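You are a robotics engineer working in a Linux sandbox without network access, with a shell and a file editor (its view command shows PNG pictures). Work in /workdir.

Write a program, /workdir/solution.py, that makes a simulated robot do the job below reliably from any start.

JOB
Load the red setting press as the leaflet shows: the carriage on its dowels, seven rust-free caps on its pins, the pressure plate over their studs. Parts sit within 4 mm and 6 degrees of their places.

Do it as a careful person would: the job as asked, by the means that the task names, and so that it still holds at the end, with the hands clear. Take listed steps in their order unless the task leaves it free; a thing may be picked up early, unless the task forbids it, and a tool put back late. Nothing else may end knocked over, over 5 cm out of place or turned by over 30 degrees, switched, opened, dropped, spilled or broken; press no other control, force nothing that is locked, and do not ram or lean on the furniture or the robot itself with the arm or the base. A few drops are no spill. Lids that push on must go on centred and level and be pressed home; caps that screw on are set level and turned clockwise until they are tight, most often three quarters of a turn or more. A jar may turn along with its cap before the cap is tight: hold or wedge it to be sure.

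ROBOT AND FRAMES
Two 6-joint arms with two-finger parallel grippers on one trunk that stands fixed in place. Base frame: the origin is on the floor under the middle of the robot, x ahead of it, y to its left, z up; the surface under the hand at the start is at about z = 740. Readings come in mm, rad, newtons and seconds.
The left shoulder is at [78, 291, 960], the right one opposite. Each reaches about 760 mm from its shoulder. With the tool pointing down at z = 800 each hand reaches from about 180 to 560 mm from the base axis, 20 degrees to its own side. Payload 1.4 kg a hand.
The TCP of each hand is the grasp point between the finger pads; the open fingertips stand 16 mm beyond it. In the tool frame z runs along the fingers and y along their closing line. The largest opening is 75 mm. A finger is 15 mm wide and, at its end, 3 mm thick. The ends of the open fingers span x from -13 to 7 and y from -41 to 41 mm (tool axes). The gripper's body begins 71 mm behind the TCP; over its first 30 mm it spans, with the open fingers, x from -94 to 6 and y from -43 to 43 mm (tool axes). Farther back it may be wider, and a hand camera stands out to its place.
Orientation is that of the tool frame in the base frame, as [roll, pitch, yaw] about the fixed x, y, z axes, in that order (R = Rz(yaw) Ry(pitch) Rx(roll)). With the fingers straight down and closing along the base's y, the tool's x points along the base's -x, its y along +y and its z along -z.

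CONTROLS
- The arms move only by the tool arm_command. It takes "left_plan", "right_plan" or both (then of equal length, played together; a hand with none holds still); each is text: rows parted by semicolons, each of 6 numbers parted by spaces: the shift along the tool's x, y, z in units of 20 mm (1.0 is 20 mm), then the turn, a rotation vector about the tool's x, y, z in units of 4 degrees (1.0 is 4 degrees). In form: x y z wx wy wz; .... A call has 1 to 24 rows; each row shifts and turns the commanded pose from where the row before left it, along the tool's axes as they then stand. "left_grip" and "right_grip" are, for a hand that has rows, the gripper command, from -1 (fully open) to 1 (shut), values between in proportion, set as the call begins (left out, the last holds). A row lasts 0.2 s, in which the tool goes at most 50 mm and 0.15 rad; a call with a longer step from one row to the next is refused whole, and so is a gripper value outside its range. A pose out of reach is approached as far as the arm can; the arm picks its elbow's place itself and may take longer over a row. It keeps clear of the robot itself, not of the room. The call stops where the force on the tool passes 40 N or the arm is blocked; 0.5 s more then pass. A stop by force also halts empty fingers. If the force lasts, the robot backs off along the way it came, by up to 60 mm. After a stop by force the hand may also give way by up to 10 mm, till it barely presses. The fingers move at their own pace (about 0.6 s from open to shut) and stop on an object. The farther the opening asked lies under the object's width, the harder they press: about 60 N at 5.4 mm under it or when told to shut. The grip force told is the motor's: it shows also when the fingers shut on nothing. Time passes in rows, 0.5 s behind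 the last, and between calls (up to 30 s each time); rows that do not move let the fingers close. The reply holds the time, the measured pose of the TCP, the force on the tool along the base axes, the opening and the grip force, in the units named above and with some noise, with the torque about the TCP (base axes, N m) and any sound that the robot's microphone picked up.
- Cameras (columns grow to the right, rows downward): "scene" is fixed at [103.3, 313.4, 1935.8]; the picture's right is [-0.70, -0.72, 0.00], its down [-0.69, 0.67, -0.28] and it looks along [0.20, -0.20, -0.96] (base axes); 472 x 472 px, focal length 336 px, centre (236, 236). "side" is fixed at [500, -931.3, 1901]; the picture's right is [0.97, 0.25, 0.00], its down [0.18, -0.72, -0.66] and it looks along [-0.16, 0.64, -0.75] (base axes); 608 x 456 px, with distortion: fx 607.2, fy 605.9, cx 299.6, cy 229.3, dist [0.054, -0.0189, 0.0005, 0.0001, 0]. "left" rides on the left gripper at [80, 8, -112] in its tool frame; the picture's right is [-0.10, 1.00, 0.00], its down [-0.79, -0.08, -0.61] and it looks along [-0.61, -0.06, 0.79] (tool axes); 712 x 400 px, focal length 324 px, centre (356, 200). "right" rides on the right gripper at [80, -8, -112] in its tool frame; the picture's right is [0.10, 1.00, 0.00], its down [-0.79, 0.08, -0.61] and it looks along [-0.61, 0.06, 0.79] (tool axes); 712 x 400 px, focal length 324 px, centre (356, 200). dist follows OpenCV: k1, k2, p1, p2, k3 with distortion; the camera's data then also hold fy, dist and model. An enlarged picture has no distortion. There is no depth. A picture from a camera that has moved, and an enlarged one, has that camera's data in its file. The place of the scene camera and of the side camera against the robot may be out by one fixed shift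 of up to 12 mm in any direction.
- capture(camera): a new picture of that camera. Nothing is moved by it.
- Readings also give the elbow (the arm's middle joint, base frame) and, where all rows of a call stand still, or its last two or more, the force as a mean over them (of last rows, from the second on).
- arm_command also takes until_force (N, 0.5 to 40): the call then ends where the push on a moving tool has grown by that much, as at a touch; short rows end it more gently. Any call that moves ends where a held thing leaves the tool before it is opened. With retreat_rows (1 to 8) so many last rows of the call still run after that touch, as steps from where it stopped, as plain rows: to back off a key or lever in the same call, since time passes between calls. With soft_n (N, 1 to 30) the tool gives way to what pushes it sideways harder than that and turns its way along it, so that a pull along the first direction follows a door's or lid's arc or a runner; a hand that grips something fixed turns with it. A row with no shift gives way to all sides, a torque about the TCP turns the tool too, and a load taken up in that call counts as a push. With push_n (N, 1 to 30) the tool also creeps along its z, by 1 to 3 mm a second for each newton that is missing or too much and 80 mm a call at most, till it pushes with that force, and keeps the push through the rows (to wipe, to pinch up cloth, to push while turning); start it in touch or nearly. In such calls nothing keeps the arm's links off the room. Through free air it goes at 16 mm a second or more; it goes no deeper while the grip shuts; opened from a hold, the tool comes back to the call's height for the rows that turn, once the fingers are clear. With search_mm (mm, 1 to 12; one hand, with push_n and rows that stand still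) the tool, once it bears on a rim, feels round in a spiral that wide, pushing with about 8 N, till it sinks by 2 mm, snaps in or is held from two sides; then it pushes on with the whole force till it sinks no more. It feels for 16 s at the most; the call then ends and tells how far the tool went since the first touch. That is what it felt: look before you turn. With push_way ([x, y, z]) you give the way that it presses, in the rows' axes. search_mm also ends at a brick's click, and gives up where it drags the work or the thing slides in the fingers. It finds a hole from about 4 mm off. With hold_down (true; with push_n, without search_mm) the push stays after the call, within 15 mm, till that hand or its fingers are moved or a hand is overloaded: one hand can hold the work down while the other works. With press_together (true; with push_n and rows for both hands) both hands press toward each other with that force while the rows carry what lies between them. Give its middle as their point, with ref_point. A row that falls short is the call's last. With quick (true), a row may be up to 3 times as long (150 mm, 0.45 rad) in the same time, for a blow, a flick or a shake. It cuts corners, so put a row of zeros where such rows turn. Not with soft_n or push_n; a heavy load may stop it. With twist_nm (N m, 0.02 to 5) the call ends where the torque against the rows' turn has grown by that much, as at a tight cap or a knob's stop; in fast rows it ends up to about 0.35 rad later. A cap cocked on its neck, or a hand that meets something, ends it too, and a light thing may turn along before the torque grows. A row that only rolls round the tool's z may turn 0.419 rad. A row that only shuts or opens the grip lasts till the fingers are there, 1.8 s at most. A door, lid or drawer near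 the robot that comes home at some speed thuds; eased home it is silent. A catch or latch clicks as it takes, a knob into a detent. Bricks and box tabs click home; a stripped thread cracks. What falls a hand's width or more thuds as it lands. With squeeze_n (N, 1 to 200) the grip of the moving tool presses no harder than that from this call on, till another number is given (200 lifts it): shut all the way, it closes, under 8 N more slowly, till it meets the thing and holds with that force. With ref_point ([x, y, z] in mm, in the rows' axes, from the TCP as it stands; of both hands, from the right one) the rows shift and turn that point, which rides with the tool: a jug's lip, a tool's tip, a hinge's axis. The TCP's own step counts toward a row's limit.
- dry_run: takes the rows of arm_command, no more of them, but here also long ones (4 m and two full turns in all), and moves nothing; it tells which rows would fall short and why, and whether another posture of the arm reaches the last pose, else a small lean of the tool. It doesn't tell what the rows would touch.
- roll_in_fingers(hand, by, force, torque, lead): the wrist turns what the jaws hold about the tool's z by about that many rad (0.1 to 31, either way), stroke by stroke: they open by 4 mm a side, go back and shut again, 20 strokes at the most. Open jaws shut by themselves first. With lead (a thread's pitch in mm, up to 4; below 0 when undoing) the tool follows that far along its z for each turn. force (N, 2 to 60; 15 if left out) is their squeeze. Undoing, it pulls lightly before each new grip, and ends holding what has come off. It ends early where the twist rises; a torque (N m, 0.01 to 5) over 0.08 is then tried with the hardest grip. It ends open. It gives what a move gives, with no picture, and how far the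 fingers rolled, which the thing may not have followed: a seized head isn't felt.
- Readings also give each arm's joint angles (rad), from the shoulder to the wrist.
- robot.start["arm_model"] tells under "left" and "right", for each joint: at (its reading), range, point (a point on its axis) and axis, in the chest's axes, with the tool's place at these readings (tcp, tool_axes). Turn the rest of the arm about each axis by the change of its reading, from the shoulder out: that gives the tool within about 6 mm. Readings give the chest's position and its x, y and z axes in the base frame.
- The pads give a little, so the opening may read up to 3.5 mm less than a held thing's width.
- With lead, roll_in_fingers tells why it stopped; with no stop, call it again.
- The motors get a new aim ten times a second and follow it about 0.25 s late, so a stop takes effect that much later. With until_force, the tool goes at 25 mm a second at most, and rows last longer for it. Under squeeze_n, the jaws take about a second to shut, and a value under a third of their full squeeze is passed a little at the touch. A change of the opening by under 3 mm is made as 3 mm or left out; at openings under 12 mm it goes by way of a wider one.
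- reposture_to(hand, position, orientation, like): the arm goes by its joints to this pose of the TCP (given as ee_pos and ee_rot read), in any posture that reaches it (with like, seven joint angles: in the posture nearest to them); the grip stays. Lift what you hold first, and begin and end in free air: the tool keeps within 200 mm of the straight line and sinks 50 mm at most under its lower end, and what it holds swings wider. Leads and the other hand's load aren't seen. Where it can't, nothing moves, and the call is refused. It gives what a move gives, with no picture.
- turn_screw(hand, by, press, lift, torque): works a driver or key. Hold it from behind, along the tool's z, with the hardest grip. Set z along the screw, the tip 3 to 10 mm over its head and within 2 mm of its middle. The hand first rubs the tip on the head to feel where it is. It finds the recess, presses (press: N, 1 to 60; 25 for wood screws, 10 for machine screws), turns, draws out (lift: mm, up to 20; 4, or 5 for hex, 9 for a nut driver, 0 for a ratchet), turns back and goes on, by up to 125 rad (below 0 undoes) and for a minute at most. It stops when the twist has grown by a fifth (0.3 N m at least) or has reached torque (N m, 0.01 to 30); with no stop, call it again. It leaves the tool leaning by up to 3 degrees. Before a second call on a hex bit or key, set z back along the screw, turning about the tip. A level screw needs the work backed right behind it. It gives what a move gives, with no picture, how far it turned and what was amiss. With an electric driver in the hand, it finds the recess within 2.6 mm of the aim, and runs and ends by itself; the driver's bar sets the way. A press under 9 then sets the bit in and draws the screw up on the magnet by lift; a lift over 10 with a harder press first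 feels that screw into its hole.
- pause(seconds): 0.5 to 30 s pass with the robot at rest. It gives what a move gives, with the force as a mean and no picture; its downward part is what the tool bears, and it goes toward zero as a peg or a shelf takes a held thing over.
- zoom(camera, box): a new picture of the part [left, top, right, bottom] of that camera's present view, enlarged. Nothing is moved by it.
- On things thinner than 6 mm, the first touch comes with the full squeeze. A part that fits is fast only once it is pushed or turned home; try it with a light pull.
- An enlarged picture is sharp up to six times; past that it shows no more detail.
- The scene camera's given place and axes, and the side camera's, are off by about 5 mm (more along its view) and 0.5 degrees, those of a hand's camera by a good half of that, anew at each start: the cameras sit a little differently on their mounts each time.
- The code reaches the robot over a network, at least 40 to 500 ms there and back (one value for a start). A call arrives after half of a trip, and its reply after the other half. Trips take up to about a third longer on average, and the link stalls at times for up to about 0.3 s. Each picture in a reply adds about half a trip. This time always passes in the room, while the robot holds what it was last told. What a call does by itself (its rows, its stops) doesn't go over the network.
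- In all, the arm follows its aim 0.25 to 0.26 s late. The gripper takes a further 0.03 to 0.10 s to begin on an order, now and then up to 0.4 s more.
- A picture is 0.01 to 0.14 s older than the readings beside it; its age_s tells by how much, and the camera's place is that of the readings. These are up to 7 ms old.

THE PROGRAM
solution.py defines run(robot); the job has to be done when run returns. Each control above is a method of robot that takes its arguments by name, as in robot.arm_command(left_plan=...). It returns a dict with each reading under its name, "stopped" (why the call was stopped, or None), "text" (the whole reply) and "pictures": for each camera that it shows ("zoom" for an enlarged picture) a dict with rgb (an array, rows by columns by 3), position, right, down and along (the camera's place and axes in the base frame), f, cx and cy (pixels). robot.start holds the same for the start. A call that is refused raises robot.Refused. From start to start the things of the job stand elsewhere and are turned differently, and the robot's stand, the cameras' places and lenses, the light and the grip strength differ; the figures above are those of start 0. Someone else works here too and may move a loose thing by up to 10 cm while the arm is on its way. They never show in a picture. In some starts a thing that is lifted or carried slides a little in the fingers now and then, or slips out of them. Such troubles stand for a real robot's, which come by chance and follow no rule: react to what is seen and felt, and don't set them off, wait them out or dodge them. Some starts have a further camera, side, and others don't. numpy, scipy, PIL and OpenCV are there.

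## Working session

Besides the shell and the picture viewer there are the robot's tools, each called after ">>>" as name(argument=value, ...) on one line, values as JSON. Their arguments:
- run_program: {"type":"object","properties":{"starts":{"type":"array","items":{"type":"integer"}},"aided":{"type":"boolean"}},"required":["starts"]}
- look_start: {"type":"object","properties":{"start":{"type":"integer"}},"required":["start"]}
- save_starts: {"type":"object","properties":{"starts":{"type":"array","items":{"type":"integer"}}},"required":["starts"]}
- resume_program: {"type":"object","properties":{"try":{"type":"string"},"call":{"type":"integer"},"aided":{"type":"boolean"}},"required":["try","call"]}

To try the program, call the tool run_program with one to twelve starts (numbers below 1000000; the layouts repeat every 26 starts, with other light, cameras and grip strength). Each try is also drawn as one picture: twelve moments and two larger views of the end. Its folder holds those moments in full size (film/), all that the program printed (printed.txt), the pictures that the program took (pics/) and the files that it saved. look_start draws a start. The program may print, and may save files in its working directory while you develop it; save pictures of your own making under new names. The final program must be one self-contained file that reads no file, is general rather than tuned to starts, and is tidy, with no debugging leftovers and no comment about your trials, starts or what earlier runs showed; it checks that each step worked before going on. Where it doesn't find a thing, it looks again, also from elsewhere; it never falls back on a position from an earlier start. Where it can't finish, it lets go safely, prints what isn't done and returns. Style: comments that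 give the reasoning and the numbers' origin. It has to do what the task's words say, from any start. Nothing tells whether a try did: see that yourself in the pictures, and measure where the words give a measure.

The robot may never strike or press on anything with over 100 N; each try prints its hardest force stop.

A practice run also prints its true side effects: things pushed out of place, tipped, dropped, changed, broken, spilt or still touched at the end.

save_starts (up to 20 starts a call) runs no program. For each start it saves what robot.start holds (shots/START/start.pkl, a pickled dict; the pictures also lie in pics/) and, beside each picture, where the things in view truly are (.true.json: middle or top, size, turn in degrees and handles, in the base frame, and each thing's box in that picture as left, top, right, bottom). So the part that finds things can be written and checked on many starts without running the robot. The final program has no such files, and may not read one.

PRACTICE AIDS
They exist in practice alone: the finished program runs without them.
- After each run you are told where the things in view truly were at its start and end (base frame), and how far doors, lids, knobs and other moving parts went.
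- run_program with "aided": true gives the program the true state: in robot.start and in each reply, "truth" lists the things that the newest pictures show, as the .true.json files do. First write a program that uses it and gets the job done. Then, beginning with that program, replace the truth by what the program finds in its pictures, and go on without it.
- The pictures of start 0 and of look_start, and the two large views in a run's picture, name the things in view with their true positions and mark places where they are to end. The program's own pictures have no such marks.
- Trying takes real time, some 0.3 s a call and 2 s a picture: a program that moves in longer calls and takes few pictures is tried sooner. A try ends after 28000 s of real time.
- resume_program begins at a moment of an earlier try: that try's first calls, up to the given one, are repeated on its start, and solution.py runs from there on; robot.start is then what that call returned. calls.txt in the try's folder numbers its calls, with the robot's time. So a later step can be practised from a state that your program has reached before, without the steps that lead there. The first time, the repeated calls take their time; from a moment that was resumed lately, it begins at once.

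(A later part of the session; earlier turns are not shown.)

View /tmp/s0.png

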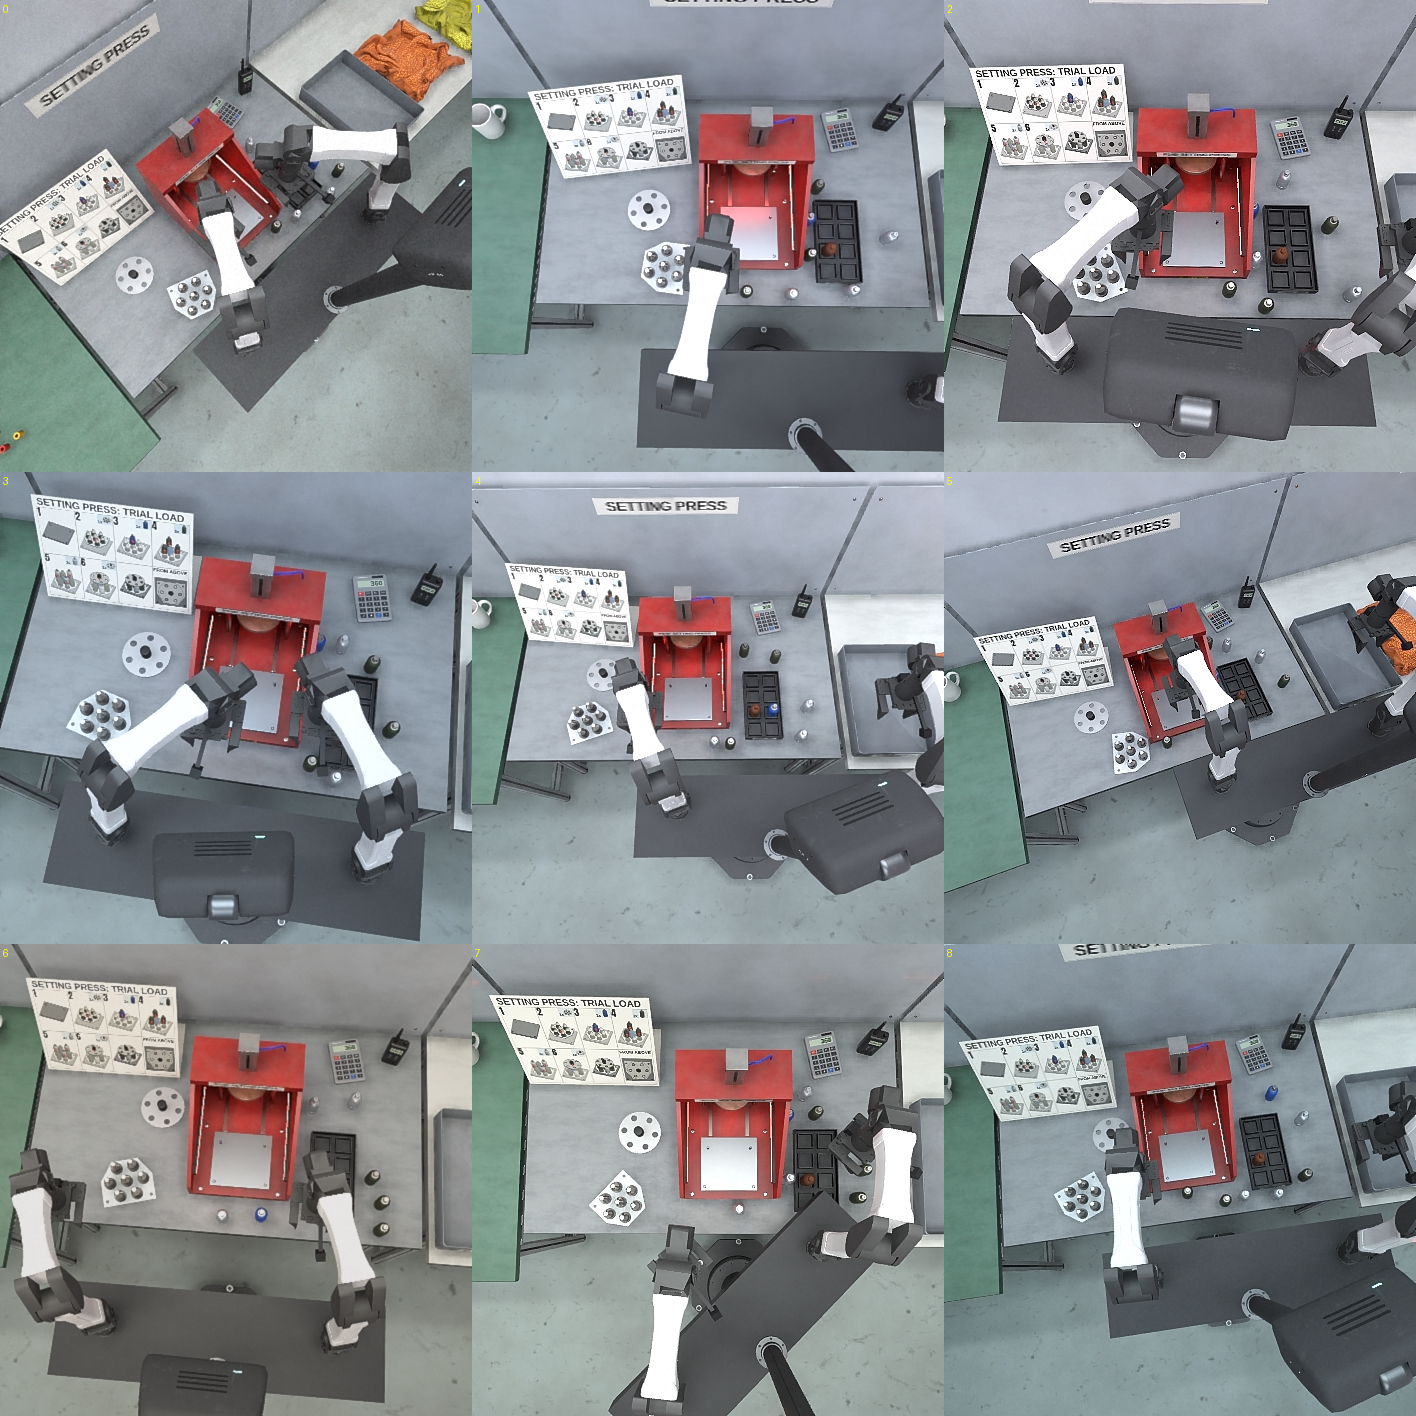

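View /tmp/s1.png

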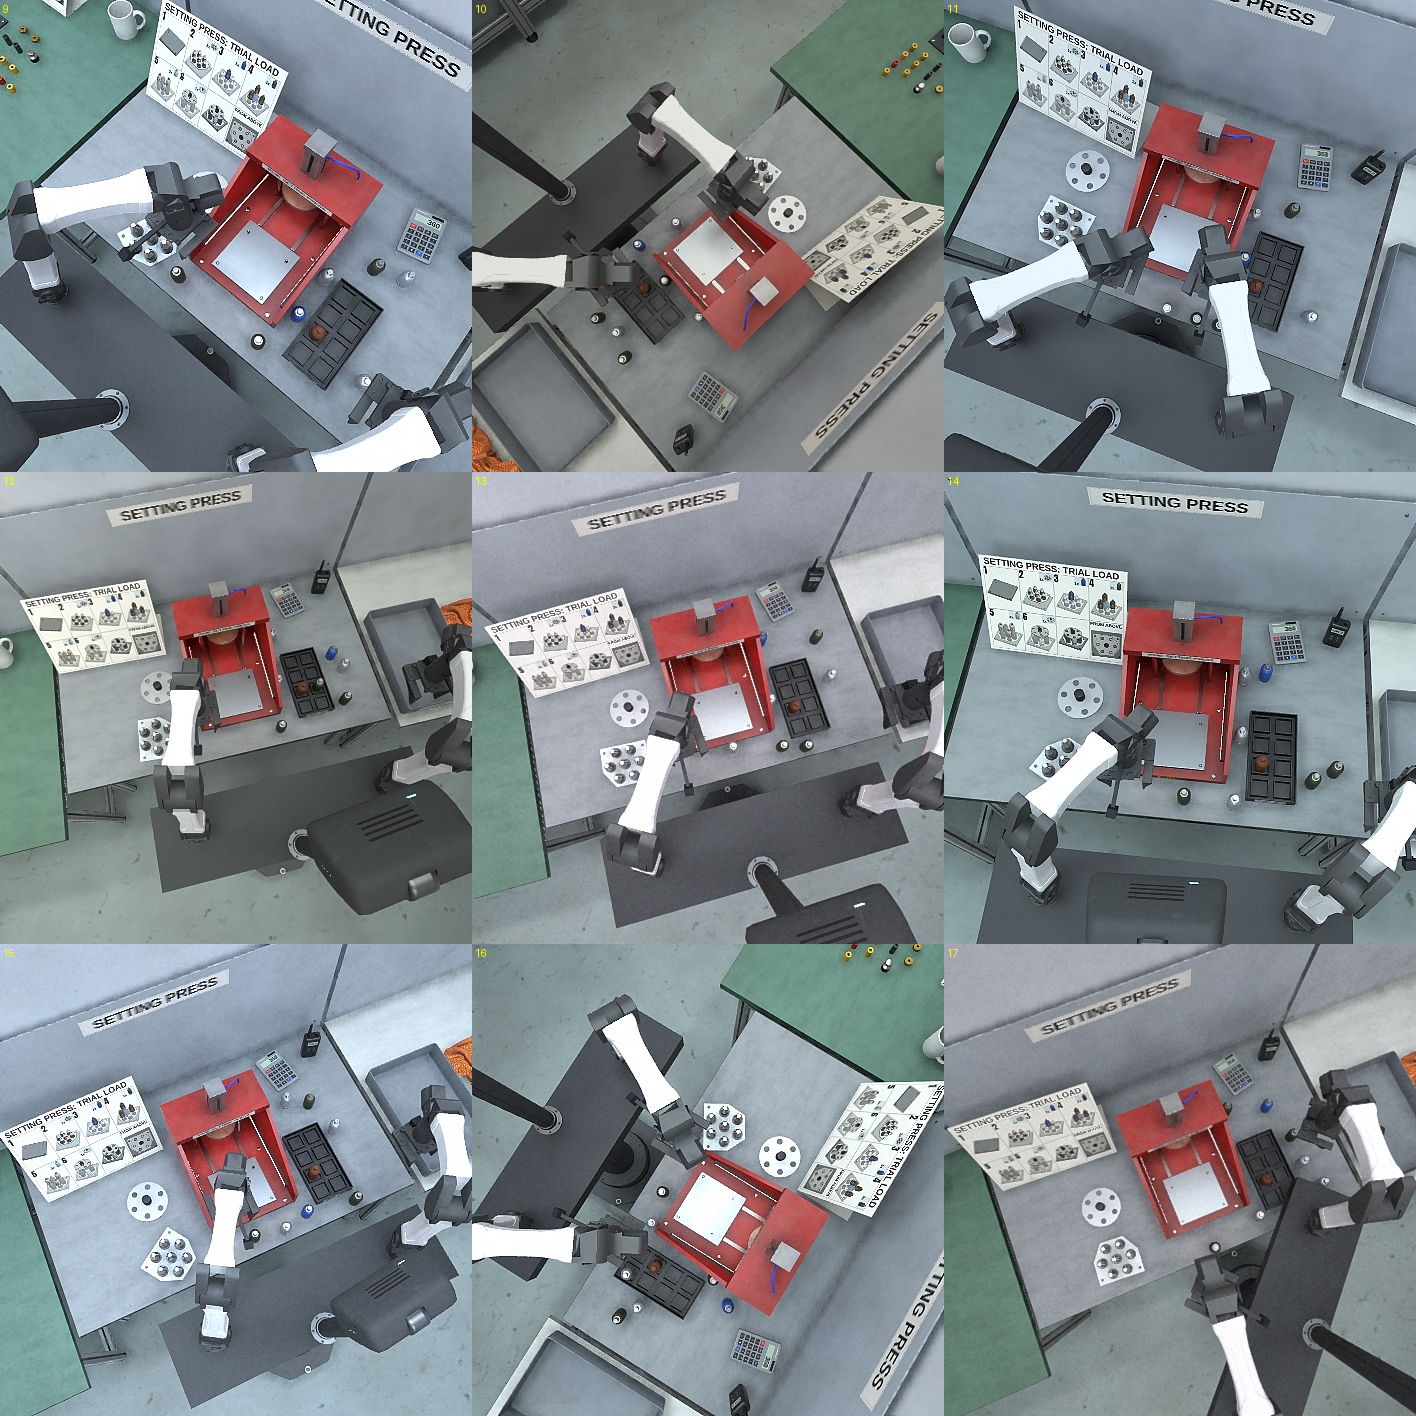

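View /tmp/s2.png

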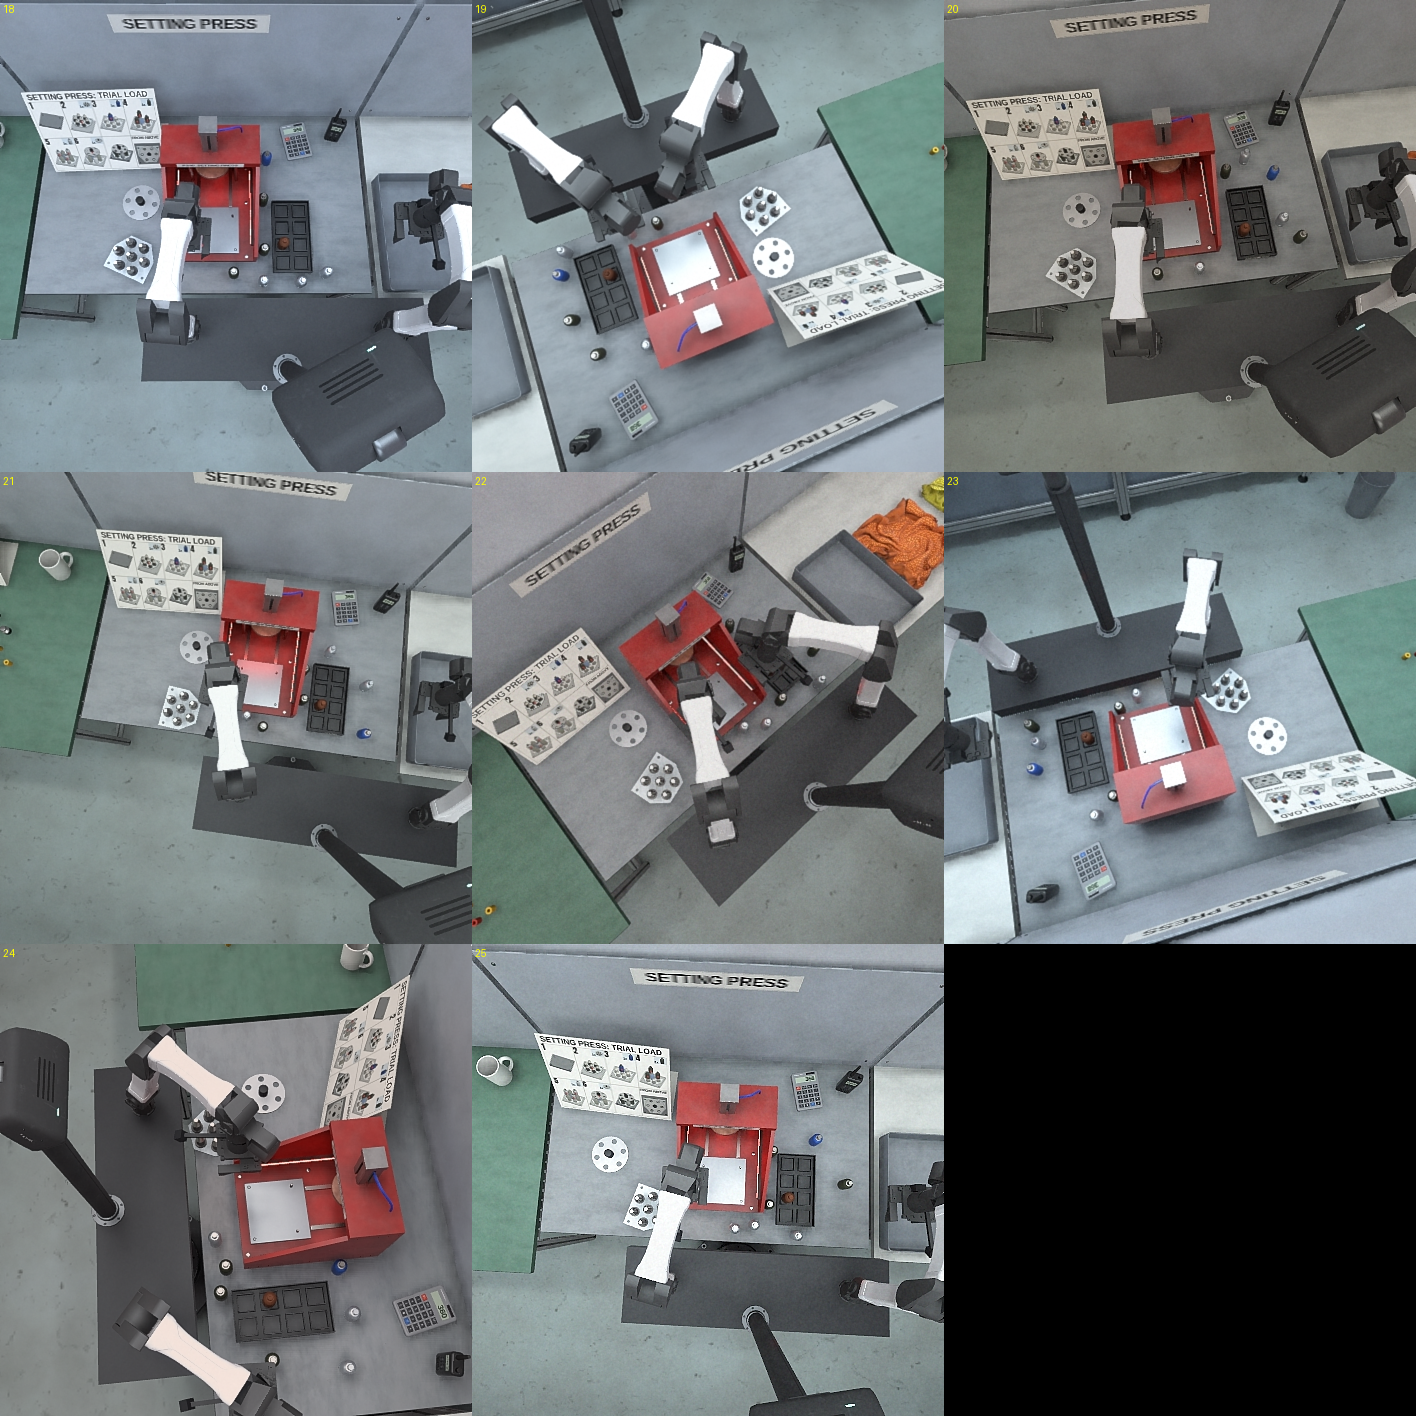

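```bash
cd /workdir; cat > solution.py <<'E'
import numpy as np, time
from scipy.spatial.transform import Rotation as Rot
def pose(r,h): return np.array(r[h+'_ee_pos']),Rot.from_euler('xyz',r[h+'_ee_rot']).as_matrix()
def run(robot):
    print([a for a in dir(robot) if not a.startswith('_')])
    r=robot.start
    print(r.get('truth'))
    def cmd(**k):
        t=time.time()
        r=robot.arm_command(**k)
        print(k,'| wall %.2f'%(time.time()-t),'clock',r['clock'],r['left_ee_pos'],r['left_ee_rot'],r['left_force'],r['stopped'],list(r['pictures']))
        return r
    r=cmd(left_plan='0 0 0 0 0 0')
    print(r['text'])
    print([k for k in r])
    r=cmd(left_plan='0 2 0 0 0 0;0 2 0 0 0 0;0 2 0 0 0 0')
    r=cmd(left_plan='0 0 0 0 0 0')
    for i in range(4): r=cmd(left_plan='0 0.05 0 0 0 0')
    for i in range(6): r=cmd(left_plan='0 -0.05 0 0 0 0')
    for i in range(4): r=cmd(left_plan='0 0 0.1 0 0 0')
    for i in range(4): r=cmd(left_plan='0 0 -0.1 0 0 0')
    t=time.time();r=robot.reposture_to(hand='left',position=[230,320,930],orientation=[np.pi,0,np.pi]);print(time.time()-t,r['text'])
    t=time.time();r=robot.capture(camera='left');print(time.time()-t,r['text'],list(r))
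    r=robot.dry_run(left_plan='-20 0 0 0 0 0');print(r['text'])
    t=time.time();r=robot.pause(seconds=0.5);print(time.time()-t,r['text'])
E
```

```text
(no output)
```

>>> run_program(starts=[0])

```text
start 0: the program ran to its end; ended at 26 s after 25 calls; force stops 0; side effects: none; picture: runs/004_start0/film.png
truly, at the start (base frame, mm): setting carriage middle [296.0, 318.0, 769.0], turned -109.0 degrees; blue datum cap middle [350.0, -358.0, 779.0], turned -175.0 degrees; olive trial cap middle [370.0, -148.0, 779.0], turned 73.0 degrees; bright trial cap middle [221.0, -303.0, 779.0], turned 175.0 degrees; olive trial cap middle [271.0, -67.0, 779.0], turned 29.0 degrees; bright trial cap middle [578.0, -237.0, 779.0], turned 65.0 degrees; olive trial cap middle [262.0, -403.0, 779.0], turned -65.0 degrees; bright trial cap middle [247.0, -148.0, 779.0], turned -43.0 degrees; pressure plate middle [501.0, 421.0, 758.0], turned 63.0 degrees; corroded trial cap middle [359.0, -213.0, 785.0], turned -90.0 degrees; trial tray middle [390.0, -245.0, 755.0], turned -90.0 degrees
truly, at the end (base frame, mm): setting carriage middle [296.0, 318.0, 769.0], turned -109.0 degrees; blue datum cap middle [350.0, -358.0, 779.0], turned -175.0 degrees; olive trial cap middle [370.0, -148.0, 779.0], turned 73.0 degrees; bright trial cap middle [221.0, -303.0, 779.0], turned 175.0 degrees; olive trial cap middle [271.0, -67.0, 779.0], turned 29.0 degrees; bright trial cap middle [578.0, -237.0, 779.0], turned 65.0 degrees; olive trial cap middle [262.0, -403.0, 779.0], turned -65.0 degrees; bright trial cap middle [247.0, -148.0, 779.0], turned -43.0 degrees; pressure plate middle [501.0, 421.0, 758.0], turned 63.0 degrees; corroded trial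 cap middle [359.0, -213.0, 785.0], turned -90.0 degrees; trial tray middle [390.0, -245.0, 755.0], turned -90.0 degrees
2, -0.002, 3.137] [-0.1, 0.0, 0.2] None []
{'left_plan': '0 0 0.1 0 0 0'} | wall 0.30 clock 16.7 [297.6, 269.4, 981.9] [-3.142, -0.002, 3.137] [0.2, 0.0, 0.5] None []
{'left_plan': '0 0 0.1 0 0 0'} | wall 0.20 clock 17.8 [297.7, 269.4, 979.0] [-3.142, -0.004, 3.138] [1.3, 0.5, 0.6] None []
{'left_plan': '0 0 -0.1 0 0 0'} | wall 0.20 clock 18.8 [298.2, 269.6, 980.7] [-3.142, -0.002, 3.138] [-0.2, 0.2, -1.0] None []
{'left_plan': '0 0 -0.1 0 0 0'} | wall 0.20 clock 19.8 [298.0, 269.4, 982.2] [-3.142, -0.002, 3.138] [-1.2, -0.8, -1.6] None []
{'left_plan': '0 0 -0.1 0 0 0'} | wall 0.21 clock 20.9 [298.5, 269.7, 984.8] [-3.142, 0.0, 3.14] [0.1, 0.7, -0.3] None []
{'left_plan': '0 0 -0.1 0 0 0'} | wall 0.32 clock 22.0 [297.9, 269.4, 986.2] [-3.142, -0.002, 3.138] [-1.0, -0.3, -1.3] None []
0.2548336982727051 clock: 23.3
left_ee_pos: [230.9, 320.9, 930.0]
left_ee_rot: [3.138, -0.002, -3.14]
left_force: [0.8, -0.2, 0.1]
left_torque: [0.04, 0.03, -0.01]
left_finger_gap: 74.9
left_grasp_force: 0.1
left_joint angles: [-0.094, -0.195, 0.0, 2.201, 1.138, 1.574, -0.094]
left_elbow: [29.0, 296.9, 1218.9]
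right_ee_pos: [258.9, -89.8, 1021.8]
right_ee_rot: [3.141, 0.003, -3.138]
right_force: [-0.4, -1.0, -0.6]
right_torque: [-0.01, 0.0, 0.0]
right_finger_gap: 74.9
right_grasp_force: 0.1
right_joint angles: [0.716, 0.199, 0.0, 1.438, 1.501, 1.573, 0.712]
right_elbow: [114.0, -252.9, 1219.1]
chest position: [0.1, 0.1, 960.1]
chest axes: [[1.0, 0.0, 0.0], [0.0, 1.0, 0.0], [0.0, 0.0, 1.0]]
0.39964842796325684 taken ['stopped', 'text', 'taken', 'pictures']
left hand would fall short: row 1 (row 1: joint 4 at its end (1 is at the shoulder); short by 135.0 mm and 0.0 rad; no clear posture reaches the last pose from here)
0.23473501205444336 clock: 25.4
left_ee_pos: [230.1, 320.8, 929.7]
left_ee_rot: [3.138, -0.004, -3.14]
left_force: [1.1, 0.6, 0.3]
left_mean force: [0.75, 0.32, 0.01]
left_torque: [0.03, -0.02, 0.0]
left_finger_gap: 74.9
left_grasp_force: 0.0
left_joint angles: [-0.094, -0.197, 0.0, 2.203, 1.138, 1.574, -0.093]
left_elbow: [28.1, 297.0, 1219.1]
right_ee_pos: [259.0, -89.8, 1021.8]
right_ee_rot: [3.141, 0.003, -3.138]
right_force: [-0.7, -0.2, 0.3]
right_mean force: [-0.64, -0.45, 0.15]
right_torque: [0.01, 0.02, 0.0]
right_finger_gap: 74.9
right_grasp_force: 0.1
right_joint angles: [0.714, 0.199, 0.0, 1.438, 1.501, 1.573, 0.712]
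right_elbow: [114.0, -252.9, 1219.1]
chest position: [0.1, 0.1, 960.1]
chest axes: [[1.0, 0.0, 0.0], [0.0, 1.0, 0.0], [0.0, 0.0, 1.0]]
```

```bash
cd /workdir; d=$(ls -d runs/* | tail -1); cat $d/printed.txt | cut -c1-600; ls $d/pics | wc -l
```

```text
['Refused', 'start']
None
{'left_plan': '0 0 0 0 0 0'} | wall 0.22 clock 0.9 [297.5, 150.9, 987.5] [-3.138, -0.002, 3.138] [0.3, -0.6, 0.7] None []
clock: 0.9
left_ee_pos: [297.5, 150.9, 987.5]
left_ee_rot: [-3.138, -0.002, 3.138]
left_force: [0.3, -0.6, 0.7]
left_mean force: [-0.19, -0.23, -0.13]
left_torque: [0.01, -0.01, 0.0]
left_finger_gap: 74.9
left_grasp_force: 0.0
left_joint angles: [0.485, 0.176, 0.0, 1.604, 1.361, 1.566, 0.482]
left_elbow: [118.8, 269.1, 1220.1]
right_ee_pos: [258.9, -90.0, 1021.7]
right_ee_rot: [3.141, 0.003, -3.14]
right_force: [0.3, -0.4, 0.5]
right_mean force: [-0.02, 0.13, -0.01]
right_torque: [0.02, -0.03, 0.01]
right_finger_gap: 74.9
right_grasp_force: 0.0
right_joint angles: [0.714, 0.199, 0.0, 1.44, 1.501, 1.573, 0.712]
right_elbow: [114.0, -252.9, 1219.1]
left joints allow a turn about the tool's z of: [2.618, -1.571]
chest position: [0.1, 0.1, 960.1]
chest axes: [[1.0, 0.0, 0.0], [0.0, 1.0, 0.0], [0.0, 0.0, 1.0]]
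['stopped', 'text', 'clock', 'left_ee_pos', 'left_ee_rot', 'left_force', 'left_mean force', 'left_torque', 'left_finger_gap', 'left_grasp_force', 'left_joint angles', 'left_elbow', 'right_ee_pos', 'right_ee_rot', 'right_force', 'right_mean force', 'right_torque', 'right_finger_gap', 'right_grasp_force', 'right_joint angles', 'right_elbow', "left joints allow a turn about the tool's z of", 'chest position', 'chest axes', 'pictures']
{'left_plan': '0 2 0 0 0 0;0 2 0 0 0 0;0 2 0 0 0 0'} | wall 0.32 clock 2.3 [297.2, 272.2, 985.8] [3.141, -0.003, -3.141] [0.0, 0.1, -0.4] None []
{'left_plan': '0 0 0 0 0 0'} | wall 0.21 clock 3.4 [297.2, 272.6, 985.8] [3.14, -0.003, -3.14] [0.8, -0.5, -0.6] None []
{'left_plan': '0 0.05 0 0 0 0'} | wall 0.20 clock 4.4 [297.2, 273.4, 986.1] [3.14, -0.003, -3.141] [-0.9, 0.0, -0.8] None []
{'left_plan': '0 0.05 0 0 0 0'} | wall 0.19 clock 5.4 [297.4, 273.9, 985.9] [3.14, -0.003, -3.141] [1.4, -0.5, -1.0] None []
{'left_plan': '0 0.05 0 0 0 0'} | wall 0.33 clock 6.5 [297.6, 274.3, 986.3] [3.14, -0.003, -3.141] [0.0, 0.3, -0.1] None []
{'left_plan': '0 0.05 0 0 0 0'} | wall 0.20 clock 7.5 [298.1, 275.8, 986.9] [3.14, -0.001, -3.14] [0.8, -0.6, 1.1] None []
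{'left_plan': '0 -0.05 0 0 0 0'} | wall 0.23 clock 8.5 [298.0, 275.3, 986.8] [3.14, -0.001, -3.141] [-0.2, 0.7, -0.1] None []
{'left_plan': '0 -0.05 0 0 0 0'} | wall 0.20 clock 9.6 [298.1, 274.2, 986.8] [3.14, -0.002, 3.138] [0.1, 0.1, -0.1] None []
{'left_plan': '0 -0.05 0 0 0 0'} | wall 0.20 clock 10.6 [297.7, 272.7, 986.6] [-3.142, -0.002, 3.138] [-0.3, 0.1, 0.5] None []
{'left_plan': '0 -0.05 0 0 0 0'} | wall 0.28 clock 11.6 [297.7, 272.3, 986.6] [-3.142, -0.002, 3.137] [-0.3, 0.1, -0.4] None []
{'left_plan': '0 -0.05 0 0 0 0'} | wall 0.20 clock 12.7 [297.5, 270.4, 986.7] [-3.142, -0.002, 3.137] [-0.6, 0.1, 0.5] None []
{'left_plan': '0 -0.05 0 0 0 0'} | wall 0.19 clock 13.7 [297.5, 270.1, 986.7] [-3.142, -0.002, 3.137] [-0.4, -0.4, -0.7] None []
{'left_plan': '0 0 0.1 0 0 0'} | wall 0.20 clock 14.7 [297.2, 269.8, 985.0] [-3.142, -0.002, 3.137] [1.5, -0.1, 0.7] None []
{'left_plan': '0 0 0.1 0 0 0'} | wall 0.20 clock 15.7 [297.7, 269.5, 983.6] [-3.142, -0.002, 3.137] [-0.1, 0.0, 0.2] None []
{'left_plan': '0 0 0.1 0 0 0'} | wall 0.30 clock 16.7 [297.6, 269.4, 981.9] [-3.142, -0.002, 3.137] [0.2, 0.0, 0.5] None []
{'left_plan': '0 0 0.1 0 0 0'} | wall 0.20 clock 17.8 [297.7, 269.4, 979.0] [-3.142, -0.004, 3.138] [1.3, 0.5, 0.6] None []
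{'left_plan': '0 0 -0.1 0 0 0'} | wall 0.20 clock 18.8 [298.2, 269.6, 980.7] [-3.142, -0.002, 3.138] [-0.2, 0.2, -1.0] None []
{'left_plan': '0 0 -0.1 0 0 0'} | wall 0.20 clock 19.8 [298.0, 269.4, 982.2] [-3.142, -0.002, 3.138] [-1.2, -0.8, -1.6] None []
{'left_plan': '0 0 -0.1 0 0 0'} | wall 0.21 clock 20.9 [298.5, 269.7, 984.8] [-3.142, 0.0, 3.14] [0.1, 0.7, -0.3] None []
{'left_plan': '0 0 -0.1 0 0 0'} | wall 0.32 clock 22.0 [297.9, 269.4, 986.2] [-3.142, -0.002, 3.138] [-1.0, -0.3, -1.3] None []
0.2548336982727051 clock: 23.3
left_ee_pos: [230.9, 320.9, 930.0]
left_ee_rot: [3.138, -0.002, -3.14]
left_force: [0.8, -0.2, 0.1]
left_torque: [0.04, 0.03, -0.01]
left_finger_gap: 74.9
left_grasp_force: 0.1
left_joint angles: [-0.094, -0.195, 0.0, 2.201, 1.138, 1.574, -0.094]
left_elbow: [29.0, 296.9, 1218.9]
right_ee_pos: [258.9, -89.8, 1021.8]
right_ee_rot: [3.141, 0.003, -3.138]
right_force: [-0.4, -1.0, -0.6]
right_torque: [-0.01, 0.0, 0.0]
right_finger_gap: 74.9
right_grasp_force: 0.1
right_joint angles: [0.716, 0.199, 0.0, 1.438, 1.501, 1.573, 0.712]
right_elbow: [114.0, -252.9, 1219.1]
chest position: [0.1, 0.1, 960.1]
chest axes: [[1.0, 0.0, 0.0], [0.0, 1.0, 0.0], [0.0, 0.0, 1.0]]
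0.39964842796325684 taken ['stopped', 'text', 'taken', 'pictures']
left hand would fall short: row 1 (row 1: joint 4 at its end (1 is at the shoulder); short by 135.0 mm and 0.0 rad; no clear posture reaches the last pose from here)
0.23473501205444336 clock: 25.4
left_ee_pos: [230.1, 320.8, 929.7]
left_ee_rot: [3.138, -0.004, -3.14]
left_force: [1.1, 0.6, 0.3]
left_mean force: [0.75, 0.32, 0.01]
left_torque: [0.03, -0.02, 0.0]
left_finger_gap: 74.9
left_grasp_force: 0.0
left_joint angles: [-0.094, -0.197, 0.0, 2.203, 1.138, 1.574, -0.093]
left_elbow: [28.1, 297.0, 1219.1]
right_ee_pos: [259.0, -89.8, 1021.8]
right_ee_rot: [3.141, 0.003, -3.138]
right_force: [-0.7, -0.2, 0.3]
right_mean force: [-0.64, -0.45, 0.15]
right_torque: [0.01, 0.02, 0.0]
right_finger_gap: 74.9
right_grasp_force: 0.1
right_joint angles: [0.714, 0.199, 0.0, 1.438, 1.501, 1.573, 0.712]
right_elbow: [114.0, -252.9, 1219.1]
chest position: [0.1, 0.1, 960.1]
chest axes: [[1.0, 0.0, 0.0], [0.0, 1.0, 0.0], [0.0, 0.0, 1.0]]
10
```

```bash
cd /workdir; mkdir -p dev; cat > dev/base.py <<'E'
import numpy as np, time, pickle
from scipy.spatial.transform import Rotation as Rot
def pose(r,h): return np.array(r[h+'_ee_pos']),Rot.from_euler('xyz',r[h+'_ee_rot']).as_matrix()
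def toolR(yaw,tilt=0):
    return Rot.from_euler('z',yaw,degrees=True).as_matrix()@Rot.from_euler('y',-tilt,degrees=True).as_matrix()@np.diag([-1.,1,-1])
def rep(robot,h,p,yaw,tilt=0):
    return robot.reposture_to(hand=h,position=[float(x) for x in p],orientation=Rot.from_matrix(toolR(yaw,tilt)).as_euler('xyz').tolist())
def proj(c,P):
    d=np.asarray(P,float)-c['position']; z=d@c['along']
    return np.stack([c['cx']+c['f']*(d@c['right'])/z,c['cy']+c['f']*(d@c['down'])/z],-1)
def zoomat(robot,cam,c,P,size):
    u=proj(c,P); z=(np.asarray(P)-c['position'])@c['along']; h=size/2*c['f']/z
    H,W=c['rgb'].shape[:2]; w=h*W/H
    u[0]=np.clip(u[0],w,W-w);u[1]=np.clip(u[1],h,H-h)
    return robot.zoom(camera=cam,box=[int(u[0]-w),int(u[1]-h),int(u[0]+w),int(u[1]+h)])['pictures']['zoom']
E
cat dev/base.py > solution.py; cat >> solution.py <<'E'
def run(robot):
    S=robot.start['pictures']; out={}
    r=rep(robot,'right',[250,-480,990],-30)
    r=rep(robot,'left',[200,520,990],50)
    for n,P,s in [('bed',[430,0,770],300),('car',[296,318,760],240),('plate',[501,421,750],240),('head',[600,0,900],400),('tray',[390,-245,750],330)]:
        out['scene_'+n]=zoomat(robot,'scene',S['scene'],P,s)
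        out['side_'+n]=zoomat(robot,'side',S['side'],P,s)
    out['side_cap']=zoomat(robot,'side',S['side'],[262,-403,780],200)
    out['side_hand']=zoomat(robot,'side',S['side'],[260,-480,1080],330)
    def look(n,h,p,yaw,tilt=0):
        try: r=rep(robot,h,p,yaw,tilt)
        except robot.Refused as e: print(n,e); return
        r=robot.pause(seconds=0.5)
        out[n]=robot.capture(camera=h)['pictures'][h]; out[n]['r']={k:v for k,v in r.items() if k not in('text','pictures')}
    look('car1','left',[300,318,900],0)
    look('car2','left',[310,318,830],0)
    look('car3','left',[230,318,850],0,20)
    look('x','left',[330,318,930],0)
    look('pl1','left',[500,421,830],15)
    look('x','left',[450,400,950],15,20)
    look('leaf','left',[560,400,950],0,70)
    out['leafz']=robot.zoom(camera='left',box=[150,0,560,230])['pictures']['zoom']
    look('x','left',[330,200,990],0)
    look('bed1','left',[400,0,990],0)
    look('bed2','left',[400,0,900],0)
    look('x','left',[330,200,990],0)
    look('cap1','right',[262,-403,870],0)
    look('cap2','right',[262,-403,845],0,40)
    pickle.dump(out,open('geo.pkl','wb'))
E
```

```text
(no output)
```

>>> run_program(starts=[0])

```text
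start 0: the program ran to its end; ended at 47 s after 50 calls; force stops 0; side effects: none; picture: runs/005_start0/film.png
truly, at the start (base frame, mm): setting carriage middle [296.0, 318.0, 769.0], turned -109.0 degrees; blue datum cap middle [350.0, -358.0, 779.0], turned -175.0 degrees; olive trial cap middle [370.0, -148.0, 779.0], turned 73.0 degrees; bright trial cap middle [221.0, -303.0, 779.0], turned 175.0 degrees; olive trial cap middle [271.0, -67.0, 779.0], turned 29.0 degrees; bright trial cap middle [578.0, -237.0, 779.0], turned 65.0 degrees; olive trial cap middle [262.0, -403.0, 779.0], turned -65.0 degrees; bright trial cap middle [247.0, -148.0, 779.0], turned -43.0 degrees; pressure plate middle [501.0, 421.0, 758.0], turned 63.0 degrees; corroded trial cap middle [359.0, -213.0, 785.0], turned -90.0 degrees; trial tray middle [390.0, -245.0, 755.0], turned -90.0 degrees
truly, at the end (base frame, mm): setting carriage middle [296.0, 318.0, 769.0], turned -109.0 degrees; blue datum cap middle [350.0, -358.0, 779.0], turned -175.0 degrees; olive trial cap middle [370.0, -148.0, 779.0], turned 73.0 degrees; bright trial cap middle [221.0, -303.0, 779.0], turned 175.0 degrees; olive trial cap middle [271.0, -67.0, 779.0], turned 29.0 degrees; bright trial cap middle [578.0, -237.0, 779.0], turned 65.0 degrees; olive trial cap middle [262.0, -403.0, 779.0], turned -65.0 degrees; bright trial cap middle [247.0, -148.0, 779.0], turned -43.0 degrees; pressure plate middle [501.0, 421.0, 758.0], turned 63.0 degrees; corroded trial cap middle [359.0, -213.0, 785.0], turned -90.0 degrees; trial tray middle [390.0, -245.0, 755.0], turned -90.0 degrees; laundry crate middle [400.0, -695.0, 775.0], turned -90.0 degrees
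car3 it found no way there; nothing moved
bed1 it found no way there; nothing moved
```

>>> look_start(start=6)

```text
clock: 0.0
left_ee_pos: [293.5, 410.3, 983.7]
left_ee_rot: [3.135, 0.0, -3.138]
left_force: [0.2, 0.2, 0.7]
left_torque: [-0.02, 0.01, 0.0]
left_finger_gap: 74.9
left_grasp_force: 0.0
left_joint angles: [-0.375, 0.098, 0.0, 1.709, 1.333, 1.576, -0.374]
left_elbow: [103.0, 316.9, 1223.1]
right_ee_pos: [333.8, -210.6, 987.2]
right_ee_rot: [3.137, 0.002, -3.14]
right_force: [-0.4, 0.7, 0.4]
right_torque: [-0.01, 0.05, 0.01]
right_finger_gap: 74.9
right_grasp_force: 0.2
right_joint angles: [0.272, 0.22, 0.0, 1.552, 1.368, 1.566, 0.271]
right_elbow: [135.0, -279.1, 1217.9]
chest position: [0.0, -0.1, 960.0]
chest axes: [[1.0, 0.0, 0.0], [0.0, 1.0, 0.0], [0.0, 0.0, 1.0]]
pictures: runs/006_start6/pics/000_scene.png, runs/006_start6/pics/000_right.png, runs/006_start6/pics/000_left.png, runs/006_start6/pics/000_side.png
```

```bash
cd /workdir; cat > dev/mont.py <<'E'
import sys,pickle
from PIL import Image,ImageDraw
import numpy as np
def mont(ims,cols,out,scale=1,labels=None):
    ims=[Image.fromarray(i) if isinstance(i,np.ndarray) else i for i in ims]
    if scale!=1: ims=[i.resize((int(i.size[0]*scale),int(i.size[1]*scale)),Image.LANCZOS) for i in ims]
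    w=max(i.size[0] for i in ims);h=max(i.size[1] for i in ims)
    W=Image.new('RGB',(w*cols,h*((len(ims)+cols-1)//cols)))
    for k,i in enumerate(ims):
        i=i.copy()
        if labels: ImageDraw.Draw(i).text((3,3),str(labels[k]),fill='yellow')
        W.paste(i,((k%cols)*w,(k//cols)*h))
    W.save(out)
E
python3 -c "
import sys;sys.path.insert(0,'dev')
from mont import *
g=pickle.load(open('runs/005_start0/geo.pkl','rb'))
n=['car1','car2','pl1','leafz','bed2','cap1','cap2','leaf']
mont([g[k]['rgb'] for k in n],2,'/tmp/a.png',labels=n)
n=['side_bed','side_car','side_head','side_hand','side_cap','side_tray']
mont([g[k]['rgb'] for k in n],2,'/tmp/b.png',labels=n)
"
```

```text
(no output)
```

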